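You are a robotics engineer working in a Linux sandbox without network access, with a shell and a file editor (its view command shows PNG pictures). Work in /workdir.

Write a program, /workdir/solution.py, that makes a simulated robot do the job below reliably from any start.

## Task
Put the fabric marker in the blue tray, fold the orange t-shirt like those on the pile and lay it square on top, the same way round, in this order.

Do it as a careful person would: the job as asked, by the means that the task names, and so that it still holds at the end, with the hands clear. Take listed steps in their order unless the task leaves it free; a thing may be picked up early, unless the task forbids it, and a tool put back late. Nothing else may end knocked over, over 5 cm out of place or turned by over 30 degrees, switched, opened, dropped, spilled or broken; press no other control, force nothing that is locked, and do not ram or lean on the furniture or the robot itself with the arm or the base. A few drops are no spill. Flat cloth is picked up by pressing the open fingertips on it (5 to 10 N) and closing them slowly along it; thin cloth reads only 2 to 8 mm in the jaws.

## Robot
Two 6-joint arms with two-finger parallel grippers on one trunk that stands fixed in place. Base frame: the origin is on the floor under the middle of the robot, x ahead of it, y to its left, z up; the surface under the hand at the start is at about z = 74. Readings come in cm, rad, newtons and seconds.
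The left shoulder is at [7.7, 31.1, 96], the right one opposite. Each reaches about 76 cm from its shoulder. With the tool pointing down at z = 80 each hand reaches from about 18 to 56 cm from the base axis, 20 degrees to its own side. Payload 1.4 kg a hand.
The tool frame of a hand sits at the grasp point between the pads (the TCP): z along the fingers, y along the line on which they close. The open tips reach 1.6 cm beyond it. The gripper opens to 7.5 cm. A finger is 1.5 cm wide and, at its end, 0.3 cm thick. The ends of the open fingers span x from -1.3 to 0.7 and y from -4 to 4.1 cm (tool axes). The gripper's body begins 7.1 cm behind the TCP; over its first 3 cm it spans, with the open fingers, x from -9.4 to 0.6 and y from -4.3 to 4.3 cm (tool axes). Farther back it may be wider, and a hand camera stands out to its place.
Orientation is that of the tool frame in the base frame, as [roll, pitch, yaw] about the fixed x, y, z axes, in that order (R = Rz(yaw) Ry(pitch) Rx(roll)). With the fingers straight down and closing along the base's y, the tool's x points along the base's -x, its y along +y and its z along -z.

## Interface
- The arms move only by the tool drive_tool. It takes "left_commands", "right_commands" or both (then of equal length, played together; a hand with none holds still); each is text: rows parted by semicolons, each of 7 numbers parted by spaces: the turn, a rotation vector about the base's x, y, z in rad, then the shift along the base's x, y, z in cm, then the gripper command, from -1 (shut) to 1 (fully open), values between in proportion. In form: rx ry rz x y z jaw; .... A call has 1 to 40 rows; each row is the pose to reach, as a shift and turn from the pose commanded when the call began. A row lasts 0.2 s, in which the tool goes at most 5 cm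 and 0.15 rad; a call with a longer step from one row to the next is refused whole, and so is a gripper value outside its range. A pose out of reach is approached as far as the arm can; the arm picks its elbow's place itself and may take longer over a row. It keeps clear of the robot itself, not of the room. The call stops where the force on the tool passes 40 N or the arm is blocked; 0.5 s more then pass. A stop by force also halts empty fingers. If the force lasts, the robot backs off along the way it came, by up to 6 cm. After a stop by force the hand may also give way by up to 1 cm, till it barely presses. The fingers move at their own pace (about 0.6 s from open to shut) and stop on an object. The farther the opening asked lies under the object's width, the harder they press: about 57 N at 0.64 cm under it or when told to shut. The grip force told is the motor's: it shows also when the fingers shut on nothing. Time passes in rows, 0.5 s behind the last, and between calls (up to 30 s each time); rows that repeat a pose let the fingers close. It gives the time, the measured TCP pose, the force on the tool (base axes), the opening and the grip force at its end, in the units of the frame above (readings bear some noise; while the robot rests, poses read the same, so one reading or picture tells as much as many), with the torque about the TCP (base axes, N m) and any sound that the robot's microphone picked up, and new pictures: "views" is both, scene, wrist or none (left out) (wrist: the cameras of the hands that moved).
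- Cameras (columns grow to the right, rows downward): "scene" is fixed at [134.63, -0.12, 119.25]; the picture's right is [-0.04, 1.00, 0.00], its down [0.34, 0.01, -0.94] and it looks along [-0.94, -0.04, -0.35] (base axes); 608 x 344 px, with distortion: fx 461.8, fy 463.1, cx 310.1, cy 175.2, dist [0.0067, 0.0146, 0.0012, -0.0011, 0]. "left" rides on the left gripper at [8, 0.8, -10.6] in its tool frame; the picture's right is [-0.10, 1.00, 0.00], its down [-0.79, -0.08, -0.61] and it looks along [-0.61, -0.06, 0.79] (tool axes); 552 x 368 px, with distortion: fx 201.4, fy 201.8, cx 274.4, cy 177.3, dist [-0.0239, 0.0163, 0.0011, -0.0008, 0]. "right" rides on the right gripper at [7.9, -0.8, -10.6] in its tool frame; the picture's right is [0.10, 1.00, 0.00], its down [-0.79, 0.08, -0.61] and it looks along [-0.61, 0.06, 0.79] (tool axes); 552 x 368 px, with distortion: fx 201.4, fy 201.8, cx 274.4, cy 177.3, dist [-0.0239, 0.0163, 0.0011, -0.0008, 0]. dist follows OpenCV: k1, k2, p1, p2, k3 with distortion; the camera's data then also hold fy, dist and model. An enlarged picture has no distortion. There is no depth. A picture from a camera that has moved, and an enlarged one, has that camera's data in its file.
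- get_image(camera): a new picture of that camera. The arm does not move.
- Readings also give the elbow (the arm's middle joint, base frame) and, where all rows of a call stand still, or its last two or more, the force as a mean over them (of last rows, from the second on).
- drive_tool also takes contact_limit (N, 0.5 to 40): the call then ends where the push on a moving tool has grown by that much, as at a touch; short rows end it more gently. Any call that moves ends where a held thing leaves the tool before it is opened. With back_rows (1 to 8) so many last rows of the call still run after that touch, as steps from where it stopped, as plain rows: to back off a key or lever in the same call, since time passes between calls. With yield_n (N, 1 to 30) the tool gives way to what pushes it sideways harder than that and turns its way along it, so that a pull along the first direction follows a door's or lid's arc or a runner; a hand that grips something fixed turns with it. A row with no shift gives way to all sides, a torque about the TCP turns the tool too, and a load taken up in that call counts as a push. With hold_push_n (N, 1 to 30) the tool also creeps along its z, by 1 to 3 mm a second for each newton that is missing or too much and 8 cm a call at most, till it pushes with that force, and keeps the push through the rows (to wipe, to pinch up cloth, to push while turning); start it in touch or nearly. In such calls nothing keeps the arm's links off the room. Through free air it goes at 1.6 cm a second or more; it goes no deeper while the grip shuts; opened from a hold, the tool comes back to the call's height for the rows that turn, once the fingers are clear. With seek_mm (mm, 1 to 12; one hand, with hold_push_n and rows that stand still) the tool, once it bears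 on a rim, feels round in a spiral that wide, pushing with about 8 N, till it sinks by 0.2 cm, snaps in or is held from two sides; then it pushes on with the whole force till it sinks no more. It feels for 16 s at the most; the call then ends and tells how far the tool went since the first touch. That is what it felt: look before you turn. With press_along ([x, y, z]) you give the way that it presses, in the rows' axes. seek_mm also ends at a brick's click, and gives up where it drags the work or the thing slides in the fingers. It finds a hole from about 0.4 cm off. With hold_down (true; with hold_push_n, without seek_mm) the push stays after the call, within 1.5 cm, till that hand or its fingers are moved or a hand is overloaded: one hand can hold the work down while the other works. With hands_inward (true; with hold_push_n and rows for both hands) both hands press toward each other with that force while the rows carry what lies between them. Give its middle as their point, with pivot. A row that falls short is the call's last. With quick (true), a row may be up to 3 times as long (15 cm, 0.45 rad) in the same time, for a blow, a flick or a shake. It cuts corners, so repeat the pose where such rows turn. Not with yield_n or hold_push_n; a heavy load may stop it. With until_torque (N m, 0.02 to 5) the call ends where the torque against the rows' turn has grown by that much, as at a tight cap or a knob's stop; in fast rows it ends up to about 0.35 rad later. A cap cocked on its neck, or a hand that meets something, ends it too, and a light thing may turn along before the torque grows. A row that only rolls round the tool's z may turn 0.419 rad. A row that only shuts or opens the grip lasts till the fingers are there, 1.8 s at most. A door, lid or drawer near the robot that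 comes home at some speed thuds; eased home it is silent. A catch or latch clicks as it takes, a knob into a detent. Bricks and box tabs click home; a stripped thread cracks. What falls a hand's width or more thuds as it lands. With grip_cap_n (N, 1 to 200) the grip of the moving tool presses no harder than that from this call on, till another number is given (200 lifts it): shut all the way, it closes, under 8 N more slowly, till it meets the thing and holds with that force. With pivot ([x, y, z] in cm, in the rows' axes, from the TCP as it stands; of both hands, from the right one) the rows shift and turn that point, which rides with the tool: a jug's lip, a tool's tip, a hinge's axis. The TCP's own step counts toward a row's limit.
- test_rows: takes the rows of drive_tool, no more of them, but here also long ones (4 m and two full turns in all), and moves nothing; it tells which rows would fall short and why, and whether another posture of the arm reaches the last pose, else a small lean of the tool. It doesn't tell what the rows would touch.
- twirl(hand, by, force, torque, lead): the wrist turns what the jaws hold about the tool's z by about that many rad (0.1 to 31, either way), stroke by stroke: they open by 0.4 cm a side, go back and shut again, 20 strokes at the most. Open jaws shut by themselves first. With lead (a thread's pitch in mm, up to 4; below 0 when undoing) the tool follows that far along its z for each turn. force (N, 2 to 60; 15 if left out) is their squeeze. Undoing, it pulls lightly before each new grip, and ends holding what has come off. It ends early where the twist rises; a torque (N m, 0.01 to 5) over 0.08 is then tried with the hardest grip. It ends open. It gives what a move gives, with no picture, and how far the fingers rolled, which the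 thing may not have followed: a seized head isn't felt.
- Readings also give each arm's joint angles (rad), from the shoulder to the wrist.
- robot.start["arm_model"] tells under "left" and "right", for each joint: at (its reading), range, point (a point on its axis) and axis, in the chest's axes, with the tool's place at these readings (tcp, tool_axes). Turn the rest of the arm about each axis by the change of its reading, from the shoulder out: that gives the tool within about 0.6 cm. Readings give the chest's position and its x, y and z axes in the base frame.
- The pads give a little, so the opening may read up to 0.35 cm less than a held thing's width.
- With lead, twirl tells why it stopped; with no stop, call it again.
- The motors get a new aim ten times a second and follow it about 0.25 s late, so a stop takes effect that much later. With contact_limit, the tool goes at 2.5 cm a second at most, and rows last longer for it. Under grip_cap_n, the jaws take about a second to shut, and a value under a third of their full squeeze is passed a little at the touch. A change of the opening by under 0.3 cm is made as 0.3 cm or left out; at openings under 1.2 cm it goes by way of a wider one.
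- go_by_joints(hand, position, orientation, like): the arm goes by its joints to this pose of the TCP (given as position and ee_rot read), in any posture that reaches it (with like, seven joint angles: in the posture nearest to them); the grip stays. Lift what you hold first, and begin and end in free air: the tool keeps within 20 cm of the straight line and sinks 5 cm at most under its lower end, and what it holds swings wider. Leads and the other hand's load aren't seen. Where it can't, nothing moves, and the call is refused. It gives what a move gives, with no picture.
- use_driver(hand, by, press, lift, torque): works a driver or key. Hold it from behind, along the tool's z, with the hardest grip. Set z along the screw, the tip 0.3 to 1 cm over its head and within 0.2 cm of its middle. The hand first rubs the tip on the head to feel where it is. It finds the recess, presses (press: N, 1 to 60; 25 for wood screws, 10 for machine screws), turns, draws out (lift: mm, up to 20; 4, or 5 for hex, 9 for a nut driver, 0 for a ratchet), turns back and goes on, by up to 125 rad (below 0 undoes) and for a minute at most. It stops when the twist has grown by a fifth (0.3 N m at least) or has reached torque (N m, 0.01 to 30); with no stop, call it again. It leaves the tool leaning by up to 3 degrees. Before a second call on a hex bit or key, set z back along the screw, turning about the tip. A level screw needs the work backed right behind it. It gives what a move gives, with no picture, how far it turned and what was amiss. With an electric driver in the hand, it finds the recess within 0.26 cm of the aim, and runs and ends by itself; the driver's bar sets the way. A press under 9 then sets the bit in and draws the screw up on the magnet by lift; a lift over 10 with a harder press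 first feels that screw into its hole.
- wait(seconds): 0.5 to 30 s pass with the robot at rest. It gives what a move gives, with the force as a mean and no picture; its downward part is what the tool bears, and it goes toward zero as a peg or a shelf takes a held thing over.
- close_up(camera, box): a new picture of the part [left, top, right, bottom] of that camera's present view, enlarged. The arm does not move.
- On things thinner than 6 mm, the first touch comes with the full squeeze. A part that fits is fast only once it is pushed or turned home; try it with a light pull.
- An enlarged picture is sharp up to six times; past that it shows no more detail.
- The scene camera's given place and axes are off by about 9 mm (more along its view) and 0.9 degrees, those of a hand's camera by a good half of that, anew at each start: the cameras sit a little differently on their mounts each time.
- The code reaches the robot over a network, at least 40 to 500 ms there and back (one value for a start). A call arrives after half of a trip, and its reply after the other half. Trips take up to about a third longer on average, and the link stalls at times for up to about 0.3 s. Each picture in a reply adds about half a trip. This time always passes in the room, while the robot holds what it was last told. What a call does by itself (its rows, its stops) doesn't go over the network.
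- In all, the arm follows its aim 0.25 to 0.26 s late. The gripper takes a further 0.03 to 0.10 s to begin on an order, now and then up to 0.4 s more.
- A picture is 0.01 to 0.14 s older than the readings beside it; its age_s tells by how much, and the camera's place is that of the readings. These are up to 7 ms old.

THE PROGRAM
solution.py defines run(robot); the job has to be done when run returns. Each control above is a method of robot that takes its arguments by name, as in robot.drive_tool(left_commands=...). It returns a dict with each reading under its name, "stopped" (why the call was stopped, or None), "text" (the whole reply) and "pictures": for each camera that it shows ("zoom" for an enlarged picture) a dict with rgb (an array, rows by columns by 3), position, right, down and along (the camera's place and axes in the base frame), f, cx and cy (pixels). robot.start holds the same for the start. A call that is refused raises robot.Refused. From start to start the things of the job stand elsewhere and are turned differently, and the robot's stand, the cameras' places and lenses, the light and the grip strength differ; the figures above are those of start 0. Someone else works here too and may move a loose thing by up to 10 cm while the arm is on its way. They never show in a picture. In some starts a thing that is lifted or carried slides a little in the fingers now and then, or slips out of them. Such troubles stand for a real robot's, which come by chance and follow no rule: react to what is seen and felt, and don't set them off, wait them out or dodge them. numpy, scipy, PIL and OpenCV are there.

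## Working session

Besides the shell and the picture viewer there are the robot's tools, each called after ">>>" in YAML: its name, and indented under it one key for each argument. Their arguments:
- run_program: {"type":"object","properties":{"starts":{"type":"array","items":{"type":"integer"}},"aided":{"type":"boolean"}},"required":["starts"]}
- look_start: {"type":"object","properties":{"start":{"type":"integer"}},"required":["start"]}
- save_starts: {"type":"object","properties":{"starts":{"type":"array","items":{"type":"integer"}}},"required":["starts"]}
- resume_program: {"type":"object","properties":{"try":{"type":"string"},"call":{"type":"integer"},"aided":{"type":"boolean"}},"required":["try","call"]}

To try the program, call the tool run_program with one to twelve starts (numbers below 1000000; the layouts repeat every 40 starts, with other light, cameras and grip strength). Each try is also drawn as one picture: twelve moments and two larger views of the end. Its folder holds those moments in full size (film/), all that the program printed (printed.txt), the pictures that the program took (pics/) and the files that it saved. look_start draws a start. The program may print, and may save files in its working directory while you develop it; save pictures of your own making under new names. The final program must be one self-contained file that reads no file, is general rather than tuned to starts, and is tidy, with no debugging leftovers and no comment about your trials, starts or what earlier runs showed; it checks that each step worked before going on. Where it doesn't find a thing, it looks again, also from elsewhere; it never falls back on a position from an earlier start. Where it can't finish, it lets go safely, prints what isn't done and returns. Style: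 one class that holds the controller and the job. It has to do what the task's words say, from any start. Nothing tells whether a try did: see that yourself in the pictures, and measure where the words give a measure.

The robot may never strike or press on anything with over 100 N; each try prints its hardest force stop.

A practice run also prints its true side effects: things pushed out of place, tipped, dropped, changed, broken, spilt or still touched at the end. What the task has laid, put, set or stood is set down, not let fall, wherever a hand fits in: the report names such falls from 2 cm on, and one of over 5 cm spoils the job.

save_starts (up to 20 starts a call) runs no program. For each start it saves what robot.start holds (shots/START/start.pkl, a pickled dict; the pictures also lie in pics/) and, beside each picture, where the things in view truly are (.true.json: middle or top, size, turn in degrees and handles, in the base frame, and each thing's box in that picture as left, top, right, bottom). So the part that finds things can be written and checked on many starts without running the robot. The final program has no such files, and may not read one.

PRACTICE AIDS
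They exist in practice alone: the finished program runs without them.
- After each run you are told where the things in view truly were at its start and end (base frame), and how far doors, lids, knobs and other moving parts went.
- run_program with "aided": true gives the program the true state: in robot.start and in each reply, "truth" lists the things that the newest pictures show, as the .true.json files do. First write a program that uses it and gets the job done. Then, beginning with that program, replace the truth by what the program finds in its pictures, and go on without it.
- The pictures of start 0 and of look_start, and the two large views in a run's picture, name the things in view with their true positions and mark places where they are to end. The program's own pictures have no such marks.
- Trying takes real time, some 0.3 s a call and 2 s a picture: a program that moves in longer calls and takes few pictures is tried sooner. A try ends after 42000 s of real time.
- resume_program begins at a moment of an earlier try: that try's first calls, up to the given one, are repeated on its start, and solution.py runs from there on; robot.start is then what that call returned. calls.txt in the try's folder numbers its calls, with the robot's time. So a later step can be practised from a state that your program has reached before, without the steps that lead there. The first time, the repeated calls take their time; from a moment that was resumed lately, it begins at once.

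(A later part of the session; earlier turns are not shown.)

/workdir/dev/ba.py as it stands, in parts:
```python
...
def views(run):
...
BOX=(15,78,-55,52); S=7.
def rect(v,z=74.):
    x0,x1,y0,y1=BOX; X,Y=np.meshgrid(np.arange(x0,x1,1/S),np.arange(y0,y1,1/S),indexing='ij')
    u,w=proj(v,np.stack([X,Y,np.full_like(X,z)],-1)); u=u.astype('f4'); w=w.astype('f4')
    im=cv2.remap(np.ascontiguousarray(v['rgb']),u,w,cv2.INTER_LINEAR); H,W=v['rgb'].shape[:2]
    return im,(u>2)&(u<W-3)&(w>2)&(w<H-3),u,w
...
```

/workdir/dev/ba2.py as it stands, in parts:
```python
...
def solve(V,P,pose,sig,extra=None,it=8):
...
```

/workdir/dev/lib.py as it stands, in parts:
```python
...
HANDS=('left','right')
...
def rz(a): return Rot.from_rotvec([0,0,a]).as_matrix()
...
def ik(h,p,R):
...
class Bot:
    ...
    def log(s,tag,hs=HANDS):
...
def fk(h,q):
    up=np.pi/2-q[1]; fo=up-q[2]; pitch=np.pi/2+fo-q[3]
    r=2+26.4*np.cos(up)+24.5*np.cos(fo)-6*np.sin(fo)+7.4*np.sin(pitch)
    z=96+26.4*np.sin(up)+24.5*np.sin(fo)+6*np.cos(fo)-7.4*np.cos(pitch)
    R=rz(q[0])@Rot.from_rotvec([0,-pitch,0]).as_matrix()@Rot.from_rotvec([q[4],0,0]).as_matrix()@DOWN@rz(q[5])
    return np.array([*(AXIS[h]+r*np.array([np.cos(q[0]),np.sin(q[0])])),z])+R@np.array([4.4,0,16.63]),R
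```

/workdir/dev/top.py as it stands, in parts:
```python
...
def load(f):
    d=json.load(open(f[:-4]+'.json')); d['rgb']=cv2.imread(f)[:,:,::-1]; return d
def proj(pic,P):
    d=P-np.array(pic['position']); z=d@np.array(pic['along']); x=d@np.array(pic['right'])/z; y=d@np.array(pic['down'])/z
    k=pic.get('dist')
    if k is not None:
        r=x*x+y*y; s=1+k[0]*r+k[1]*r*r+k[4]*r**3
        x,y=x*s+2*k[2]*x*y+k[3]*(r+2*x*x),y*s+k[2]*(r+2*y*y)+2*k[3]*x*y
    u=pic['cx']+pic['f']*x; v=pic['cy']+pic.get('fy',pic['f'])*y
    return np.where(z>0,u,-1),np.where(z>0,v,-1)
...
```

```bash
cd /workdir && cat > dev/ba3.py <<'E'
from ba2 import *
TRUE=np.array([[18.5,16],[20.9,-17.2],[56,-23.3],[52.5,27]])
def free(run):
    V,P=pickle.load(open(f'/tmp/013_start{run}.pkl','rb'))
    def pose(k,x):
        k=max(k-1,0); return V[k+1]['C']+x[6*k:6*k+3],Rot.from_rotvec(x[6*k+3:6*k+6]).as_matrix()@V[k+1]['M']
    sig=np.tile([1.5]*3+[.08]*3,len(V)-1)
    x,e=solve(V,P,pose,sig,it=6)
    for k,v in enumerate(V): v['Cf'],v['Mf']=pose(k,x)
    v=dict(V[1]); v.update(position=v['Cf'],right=v['Mf'][:,0],down=v['Mf'][:,1],along=v['Mf'][:,2])
    im=rect(v,74.3)[0].astype('f4'); o=np.log((im[...,0]+5)/(im[...,2]+5)); ref=np.median(o[int(25*S):int(35*S),int(50*S):int(60*S)]); tb=np.median(o[int(52*S):int(56*S),int(45*S):int(75*S)])
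    rg=im[...,0]-im[...,2]*np.exp(tb); m=(o>tb+.4*(ref-tb)).astype('u1')
    m=cv2.morphologyEx(m,cv2.MORPH_OPEN,np.ones((3,3))); pts=np.argwhere(m)/S+[BOX[0],BOX[2]]; got=[]
    for t,d in zip(TRUE,([-1,1],[-1,-1],[.45,-1],[.3,1])):
        q=pts[np.linalg.norm(pts-t,axis=1)<(2.2 if t[1]<-10 and t[0]<30 else 3)]; got.append(q[np.argmax(q@d)])
    got=np.array(got); a=got@[1,1j]; b=TRUE@[1,1j]; s=np.vdot(a-a.mean(),b-b.mean())/np.vdot(a-a.mean(),a-a.mean()); t=b.mean()-s*a.mean()
    print(run,'px %.2f %.2f'%(np.median(e),np.percentile(e,90)),'scale %.3f rot %.2f shift'%(abs(s),np.degrees(np.angle(s))),np.round(b.mean()-a.mean(),2),'res',np.abs(s*a+t-b))
    for v in V:
        c=s*(v['Cf'][0]+1j*v['Cf'][1])+t; v['Cf']=np.array([c.real,c.imag,74+(v['Cf'][2]-74)*abs(s)]); v['Mf']=rz(np.angle(s))@v['Mf']
        for k in ('rgb','hp','d'): v.pop(k)
    return V
if __name__=='__main__':
    pickle.dump({r:free(r) for r in ('1','16','24','25','38')},open('/tmp/free.pkl','wb'))
E
cd dev && time python3 ba3.py; python3 - <<'E'
import pickle,sys; sys.path.insert(0,'/workdir/dev')
from lib import *
D=pickle.load(open('/tmp/free.pkl','rb'))
for r,V in D.items():
    print(r,'scene',V[1]['Cf']-V[1]['C'],np.degrees(Rot.from_matrix(V[1]['Mf']@V[1]['M'].T).as_rotvec()))
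for r,h in (('24','right'),('38','left')):
  for v in D[r]:
    if v['cam']==h:
        c=v['R'].T@(v['C']-v['p']); M=v['R'].T@v['M']; R=v['Mf']@M.T; p=v['Cf']-R@c
        print(r,h[0],'q',v['q'],'dp',p-v['p'],'dq',np.degrees(ik(h,p,R)-v['q']).round(1),'lag',np.degrees(v['qc']-v['q']).round(1))
E
```

```text
1 px 0.41 1.01 scale 1.002 rot -1.12 shift (0.4+0.16j) res [0.55 0.56 0.84 0.83]
16 px 0.40 0.98 scale 1.004 rot 0.72 shift (-0.45-0.2j) res [0.52 0.47 0.61 0.64]
24 px 0.40 1.04 scale 0.995 rot 0.26 shift (0.65-0.16j) res [0.65 0.63 0.66 0.68]
25 px 0.34 0.90 scale 1.008 rot -0.02 shift (0.62+0.27j) res [0.85 0.77 0.65 0.7 ]
38 px 0.30 0.83 scale 1.002 rot -0.23 shift (0.8-0.34j) res [0.71 0.46 0.75 0.87]
1 scene [ 0.72 -0.8   0.72] [0.39 0.66 0.02]
16 scene [2.02 0.06 0.92] [0.23 0.56 0.75]
24 scene [-1.08 -0.82 -0.85] [ 0.26 -0.63  0.03]
25 scene [0.89 0.77 0.4 ] [-0.06  0.19  0.41]
38 scene [1.06 1.17 0.9 ] [ 0.56 -0.71  0.45]
24 r q [ 0.3  -0.11  2.06  1.14 -0.17 -1.12] dp [ 0.83  0.36 -0.15] dq [-0.3 -1.4  1.4 -3.1  1.2 -4.2] lag [ 0.3  0.   0.7 -0.8 -0.4 -0.3]
24 r q [ 0.73  0.28  1.62  1.37 -0.28 -0.04] dp [ 0.22  0.35 -0.42] dq [ 0.  -1.7  2.2 -3.4  1.4 -3.8] lag [ 0.4  0.7 -0.8  0.6 -0.3  0.5]
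24 r q [ 0.49  0.23  1.69  1.24 -0.26 -1.09] dp [ 0.68  0.58 -0.05] dq [ 0.1 -1.   1.  -2.6  1.  -4. ] lag [-0.4 -1.2  0.9 -0.8  0.5 -0.6]
24 r q [ 0.08 -0.    1.74  1.19  0.06 -1.2 ] dp [0.96 0.05 0.43] dq [-0.4 -1.2  0.8 -2.4  1.1 -4.7] lag [-0.1 -0.4 -0.7  0.4  0.5 -0.3]
24 r q [ 0.79  0.36  1.63  1.29 -0.19  0.26] dp [ 0.19  0.29 -0.41] dq [-0.1 -1.6  2.3 -3.6  1.5 -4. ] lag [ 0.3  0.9 -0.8  0.5  0.2  0.6]
24 r q [ 0.37  0.28  1.54  1.13  0.09 -1.35] dp [0.93 0.52 0.34] dq [-0.1 -1.   1.1 -2.9  0.9 -4.5] lag [-0.2  0.5 -1.2  0.9  0.5 -0.3]
24 r q [ 0.14 -0.07  2.16  1.08 -0.3  -1.2 ] dp [ 0.81  0.2  -0.22] dq [-0.5 -1.6  1.3 -2.9  1.5 -4.7] lag [-0.4  0.1 -0.2 -0.4 -0.6  0.2]
24 r q [-0.07  0.27  1.8   1.01 -0.02 -1.07] dp [ 0.91 -0.37  0.15] dq [-0.9 -1.4  1.3 -2.8  1.5 -5.2] lag [-0.2  0.8 -1.  -0.1  0.7  0.4]
24 r q [0.76 0.46 1.42 1.3  0.33 0.69] dp [-0.1   0.21 -0.33] dq [ 0.3 -2.1  3.5 -4.6  1.  -3.7] lag [ 0.2  0.8 -0.7  0.1  0.5  0.4]
24 r q [ 0.59 -0.11  1.75  1.26 -0.07 -0.68] dp [0.45 0.59 0.19] dq [ 0.3 -1.3  1.  -2.3  1.1 -4.1] lag [-0.6 -0.8  0.7 -0.6 -0.3 -0.5]
24 r q [ 0.35  0.01  1.89  1.04 -0.11 -0.87] dp [0.7  0.31 0.21] dq [-0.2 -1.5  1.2 -2.6  1.3 -4.5] lag [-0.3  0.4  0.7 -0.5 -0.7 -0.3]
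24 r q [ 0.32  0.65  1.07  1.35  0.21 -0.64] dp [ 0.68  0.04 -0.17] dq [-0.3 -2.4  4.  -4.6  1.1 -4.7] lag [-0.3  0.7 -0.4  0.2  0.7  0.4]
24 r q [ 0.3  -0.02  2.03  1.18 -0.3  -0.84] dp [ 0.55  0.47 -0.11] dq [ 0.4 -1.4  1.  -2.2  1.2 -3.5] lag [-0.1 -0.9  0.6  0.1 -0.4 -0.4]
24 r q [0.68 0.52 1.56 0.98 0.5  1.33] dp [-0.45  0.19  0.07] dq [ 0.5 -2.1  3.4 -4.6  0.8 -3.6] lag [ 0.3 -0.2  0.8 -1.   0.5  0.6]
24 r q [0.93 0.77 1.27 1.35 0.27 0.82] dp [-0.1   0.3  -0.58] dq [ 0.2 -1.9  3.9 -5.3  1.1 -3.5] lag [ 0.5  1.1 -1.   0.6  0.7  0.4]
24 r q [1.   1.06 1.09 1.23 0.29 0.89] dp [-0.11  0.12 -0.46] dq [ 0.2 -1.9  4.2 -5.2  0.7 -3.4] lag [ 0.2  1.2 -1.4 -0.2  0.7  0.2]
38 l q [-0.33  0.37  1.49  1.04  0.43  1.48] dp [0.33 0.69 0.24] dq [ 0.1  1.7 -1.9  1.9  2.9  1.6] lag [-0.3  0.5 -0.4 -0.7  0.4  0.6]
38 l q [-0.77 -0.01  1.86  1.25  0.22  0.33] dp [ 0.68  0.83 -0.03] dq [ 0.1  1.4 -0.3  0.7  3.2  1.9] lag [-0.2 -0.8  1.2  0.1 -0.6 -0. ]
38 l q [-0.52  0.47  1.19  1.22  0.04  1.48] dp [ 0.55  0.64 -0.2 ] dq [-0.1  2.1 -2.2  2.   3.3  1.6] lag [ 0.2  0.7 -0.7  0.7 -0.5  0.5]
38 l q [-0.36  0.05  1.84  1.29 -0.02  0.26] dp [ 0.15  0.41 -0.11] dq [-1.2  1.5 -0.8  1.   3.   0.7] lag [ 0.1 -0.7  0.6  0.3 -0.7 -0.6]
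38 l q [-0.71  0.71  1.09  1.13  0.3   1.76] dp [ 1.01  0.74 -0.  ] dq [ 0.5  2.9 -4.1  3.   3.2  2. ] lag [-0.3  1.  -1.2 -0.1  0.5  0.1]
38 l q [-0.4   0.24  1.61  1.16  0.33  1.08] dp [0.38 0.54 0.18] dq [-0.2  1.6 -1.3  1.4  2.9  1.7] lag [ 0.3 -0.8  0.6  0.6 -0.2 -0.4]
38 l q [-0.41  0.23  1.82  0.96 -0.21  0.45] dp [ 0.03  0.65 -0.58] dq [-0.8  1.9 -1.1  1.6  3.3  1.2] lag [ 0.5 -0.9  1.  -1.1 -0.6  0.1]
38 l q [-0.29  0.3   1.79  1.19  0.17  0.87] dp [0.34 0.39 0.28] dq [-0.7  1.3 -1.3  1.3  2.8  0.9] lag [0.2 0.6 0.5 0.6 0.7 0.3]
38 l q [ 0.11 -0.07  1.89  1.35  0.15  0.9 ] dp [-0.07  0.23  0.05] dq [-1.3  1.2 -0.3  1.   2.6  0.4] lag [ 0.3 -0.8  0.   0.8 -0.7  0.3]
38 l q [-0.73  0.46  1.13  1.33 -0.18 -1.1 ] dp [ 0.42  0.03 -0.86] dq [-0.9  3.2 -3.9  2.8  3.3  0.8] lag [-0.5  0.8 -1.1  0.3 -0.3 -0.6]
38 l q [-0.5   0.34  1.59  1.33 -0.3  -0.34] dp [ 0.19  0.03 -0.49] dq [-1.4  2.3 -2.2  1.6  3.1 -0. ] lag [ 0.2 -0.5  0.1  0.3 -0.5  0. ]
38 l q [-0.39  0.32  1.74  0.9   0.16  0.58] dp [-0.03  0.45 -0.17] dq [-0.7  1.7 -1.2  1.8  2.9  0.9] lag [ 0.2 -1.2  0.8 -0.7  0.4  0.1]
38 l q [-0.48  0.27  1.9   0.85  0.54  1.28] dp [0.5  0.71 0.35] dq [ 0.4  1.7 -1.5  1.5  3.   1.7] lag [-0.1 -0.8  0.4 -0.4  0.6  0.5]
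38 l q [-0.95  0.32  1.65  0.82 -0.01 -0.88] dp [ 0.62  0.38 -1.01] dq [-0.4  2.7 -2.3  2.1  3.2  1.5] lag [-0.4 -1.3  0.9 -1.   0.  -0.2]
38 l q [-0.34  1.08  0.57  1.07  0.16 -0.38] dp [-0.63  0.35 -1.91] dq [-0.7  5.4 -6.8  5.4  2.5  1. ] lag [-0.4  2.3 -2.6  2.5  0.5 -0.4]
38 l q [-0.34  1.12  0.88  0.76  0.16 -0.38] dp [-0.01  0.13 -0.81] dq [-0.8  4.3 -7.   5.1  2.8  0.8] lag [-0.3 -0.  -0.7  0.1  0.5 -0.3]
real	0m18.574s
user	0m21.582s
sys	0m0.769s
```

```bash
cd /workdir/dev && cat > fit.py <<'E'
import pickle,sys
from lib import *
D=pickle.load(open('/tmp/free.pkl','rb'))
def cross(p): return np.array([[0,-p[2],p[1]],[p[2],0,-p[0]],[-p[1],p[0],0]])
def jac(h,q):
    p,R=fk(h,q); J=np.zeros((6,6))
    for i in range(6):
        p2,R2=fk(h,q+np.eye(6)[i]*1e-4); J[:3,i]=(p2-p)/1e-4; J[3:,i]=Rot.from_matrix(R2@R.T).as_rotvec()/1e-4
    return J
def feats(v,kind):
    h=v['cam']; J=jac(h,v['q']); R=v['R']; F=[]; s=[]; c=v['C']-v['p']
    F+=list(J.T); s+=[.01]*3+[.03]*3
    if 'rot' in kind: F+=[np.r_[0,0,0,J[3:,i]] for i in (3,4,5)]; s+=[.05]*3
    if 'mount' in kind:
        F+=[np.r_[R[:,i],0,0,0] for i in range(3)]; s+=[.3]*3
        F+=[np.r_[-np.cross(R[:,i],c),R[:,i]] for i in range(3)]; s+=[.006]*3
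    if 'world' in kind: F+=list(np.eye(6)[[0,1,2]]); s+=[.4]*3
    if 'sag' in kind: F+=[J[:,i]*(-J[2,i])/40 for i in (1,2,3)]; s+=[.01]*3
    if 'lag' in kind: F+=[J[:,i]*(v['qc']-v['q'])[i] for i in range(6)]; s+=[.3]*6
    return np.array(F).T*s,np.array(s)
W=np.array([1/.12]*3+[1/.004]*3)
for kind in ('mount world','rot mount world','rot mount world sag','rot mount world sag lag'):
  res=[]
  for r,V in D.items():
    for h in HANDS:
        vs=[v for v in V if v['cam']==h and v['tag'][0]=='v']; Y=[]
        for v in vs:
            c=v['R'].T@(v['C']-v['p']); M=v['R'].T@v['M']; R=v['Mf']@M.T; p=v['Cf']-R@c
            Y.append(np.r_[p-v['p'],Rot.from_matrix(R@v['R'].T).as_rotvec()])
        A=np.array([feats(v,kind)[0] for v in vs]); Y=np.array(Y); s=feats(vs[0],kind)[1]
        def fit(k):
            a=(A[k]*W[:,None]).reshape(-1,A.shape[2]); return np.linalg.solve(a.T@a+np.eye(A.shape[2]),a.T@(Y[k]*W).ravel())
        for i in range(len(vs)): res.append(Y[i]-A[i]@fit(np.arange(len(vs))!=i))
        if kind=='rot mount world sag':
            x=fit(np.arange(len(vs)))*s; print(r,h[0],'q',np.degrees(x[:6]).round(1),'rot',np.degrees(x[6:9]).round(1),'m',x[9:12],np.degrees(x[12:15]).round(1),'w',x[15:18],'sag',np.degrees(x[18:21]).round(1))
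  res=np.array(res); print(kind,'rms',np.sqrt((res[:,:3]**2).mean(0)),np.degrees(np.sqrt((res[:,3:]**2).mean(0))))
E
python3 fit.py
```

```text
mount world rms [0.1  0.14 0.12] [0.31 0.24 0.24]
rot mount world rms [0.11 0.14 0.12] [0.31 0.24 0.24]
1 l q [ 0.2 -0.2  0.4  1.4 -0.4  0.3] rot [-0.2 -0.1  0.4] m [-0.17  0.07  0.26] [ 0.3  0.  -0. ] w [ 1.28 -0.03 -0.17] sag [0.  0.9 0.9]
1 r q [ 0.3 -0.1 -0.4 -0.8 -1.5  0.8] rot [-0.2  0.   2.2] m [ 0.1   0.02 -0.27] [-0.3 -0.5  0. ] w [-0.21 -0.19 -0.09] sag [ 0.3 -0.2  0.5]
16 l q [ 1.1 -0.1 -0.3  0.2 -1.9 -1.9] rot [-0.5 -0.4 -0.9] m [-0.64 -0.62  0.08] [ 0.1 -0.3  0.1] w [ 0.18 -0.03 -0.31] sag [0.2 0.8 1.1]
16 r q [ 0.6 -0.1 -0.1 -3.3 -1.6 -0.3] rot [-0.6  0.2 -0.1] m [ 0.95 -0.1  -0.64] [ 0.3 -0.1 -0. ] w [-1.07  0.06 -0.11] sag [ 0.  -0.5  0.3]
24 l q [ 0.1 -0.3  0.2  0.7 -0.2  0.7] rot [-0.1 -0.1  0.4] m [-0.36  0.21 -0.  ] [-0.2 -0.5 -0. ] w [ 0.89 -0.12 -0.11] sag [0.1 0.6 0.7]
24 r q [-0.1 -0.2  0.1 -2.5  0.7 -2. ] rot [-0.1  0.3 -2.4] m [ 0.04 -0.45 -0.12] [-0.1 -0.   0. ] w [-0.81 -0.01 -0.27] sag [ 0.1 -0.5  0.1]
25 l q [ 0.6 -0.2  0.  -1.9 -1.   1.3] rot [-0.6 -0.3  2.2] m [0.59 0.21 0.18] [-0.2 -1.1  0. ] w [-0.03 -0.44  0.04] sag [0.2 0.7 0.9]
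25 r q [ 1.1 -0.3 -0.3  1.7 -3.7  0.1] rot [ 0.3 -0.3 -0.4] m [ 0.29  0.08 -0.58] [ 0.3 -0.6 -0. ] w [ 1.19  0.07 -0.22] sag [0.  0.2 0.5]
38 l q [-0.4  0.   0.1  1.3  3.1  0.1] rot [ 0.2 -0.1  1.2] m [ 0.4  -0.14  0.18] [-0.1  0.   0.1] w [ 0.95 -0.61  0.  ] sag [-0.1  0.7  0.7]
38 r q [-0.  -0.2  0.   4.8 -0.4  1.4] rot [0.8 0.4 1.3] m [-0.17  0.39  0.16] [-0.3 -0.8 -0.1] w [ 2.21 -0.64 -0.55] sag [-0.1  0.1  0.3]
rot mount world sag rms [0.1  0.13 0.12] [0.29 0.22 0.24]
rot mount world sag lag rms [0.09 0.11 0.11] [0.28 0.19 0.18]
```

```bash
cd /workdir/dev && cat > tips.py <<'E'
from ba import *
ims=[]
for run in ('1','16','24','25','38'):
    V=views('013_start'+run)
    for h in HANDS:
        vs=[v for v in V if v['cam']==h and v['tag'][0]=='v'][:4]; v=vs[0]
        g=np.max([cv2.GaussianBlur(x['rgb'][...,0],(0,0),.7)/np.percentile(x['rgb'][...,0],75) for x in vs],0)
        T=v['p']+np.array([[0.3,-3.9,1.6],[0.3,3.9,1.6]])@v['R'].T; u,w=proj(v,T)
        c=cv2.resize(np.clip(g*200,0,255).astype('u1')[125:195,195:365],None,fx=2,fy=2,interpolation=cv2.INTER_CUBIC); c=cv2.cvtColor(c,cv2.COLOR_GRAY2BGR)
        for a,b in zip(u,w): cv2.circle(c,(int((a-195+.5)*2),int((b-125+.5)*2)),2,(0,0,255),-1)
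        ims.append(c); print(run,h,v['f'],v['R'].T@(v['C']-v['p']),u,w)
cv2.imwrite('/workdir/pics/a.png',np.vstack([np.hstack(ims[0::2]),np.hstack(ims[1::2])]))
E
python3 tips.py
```

```text
1 left 201.4 [  7.96   0.81 -10.68] [220.52 328.67] [161.64 152.86]
1 right 201.4 [  7.89  -0.8  -10.63] [219.54 328.34] [152.2  161.38]
16 left 201.4 [  7.96   0.84 -10.69] [220.04 328.09] [161.64 152.7 ]
16 right 201.4 [  7.94  -0.68 -10.58] [218.18 327.2 ] [153.2  162.28]
24 left 201.4 [  7.94   0.84 -10.7 ] [220.21 328.33] [161.3  152.46]
24 right 201.4 [  7.96  -0.73 -10.66] [218.62 327.04] [152.5  161.66]
25 left 201.4 [  8.     0.78 -10.65] [221.02 329.18] [162.41 153.29]
25 right 201.4 [  7.99  -0.82 -10.63] [220.15 328.46] [154.03 162.87]
38 left 201.4 [  7.93   0.77 -10.71] [220.79 328.96] [161.23 152.07]
38 right 201.4 [  7.87  -0.73 -10.63] [219.24 328.23] [152.02 160.92]
```

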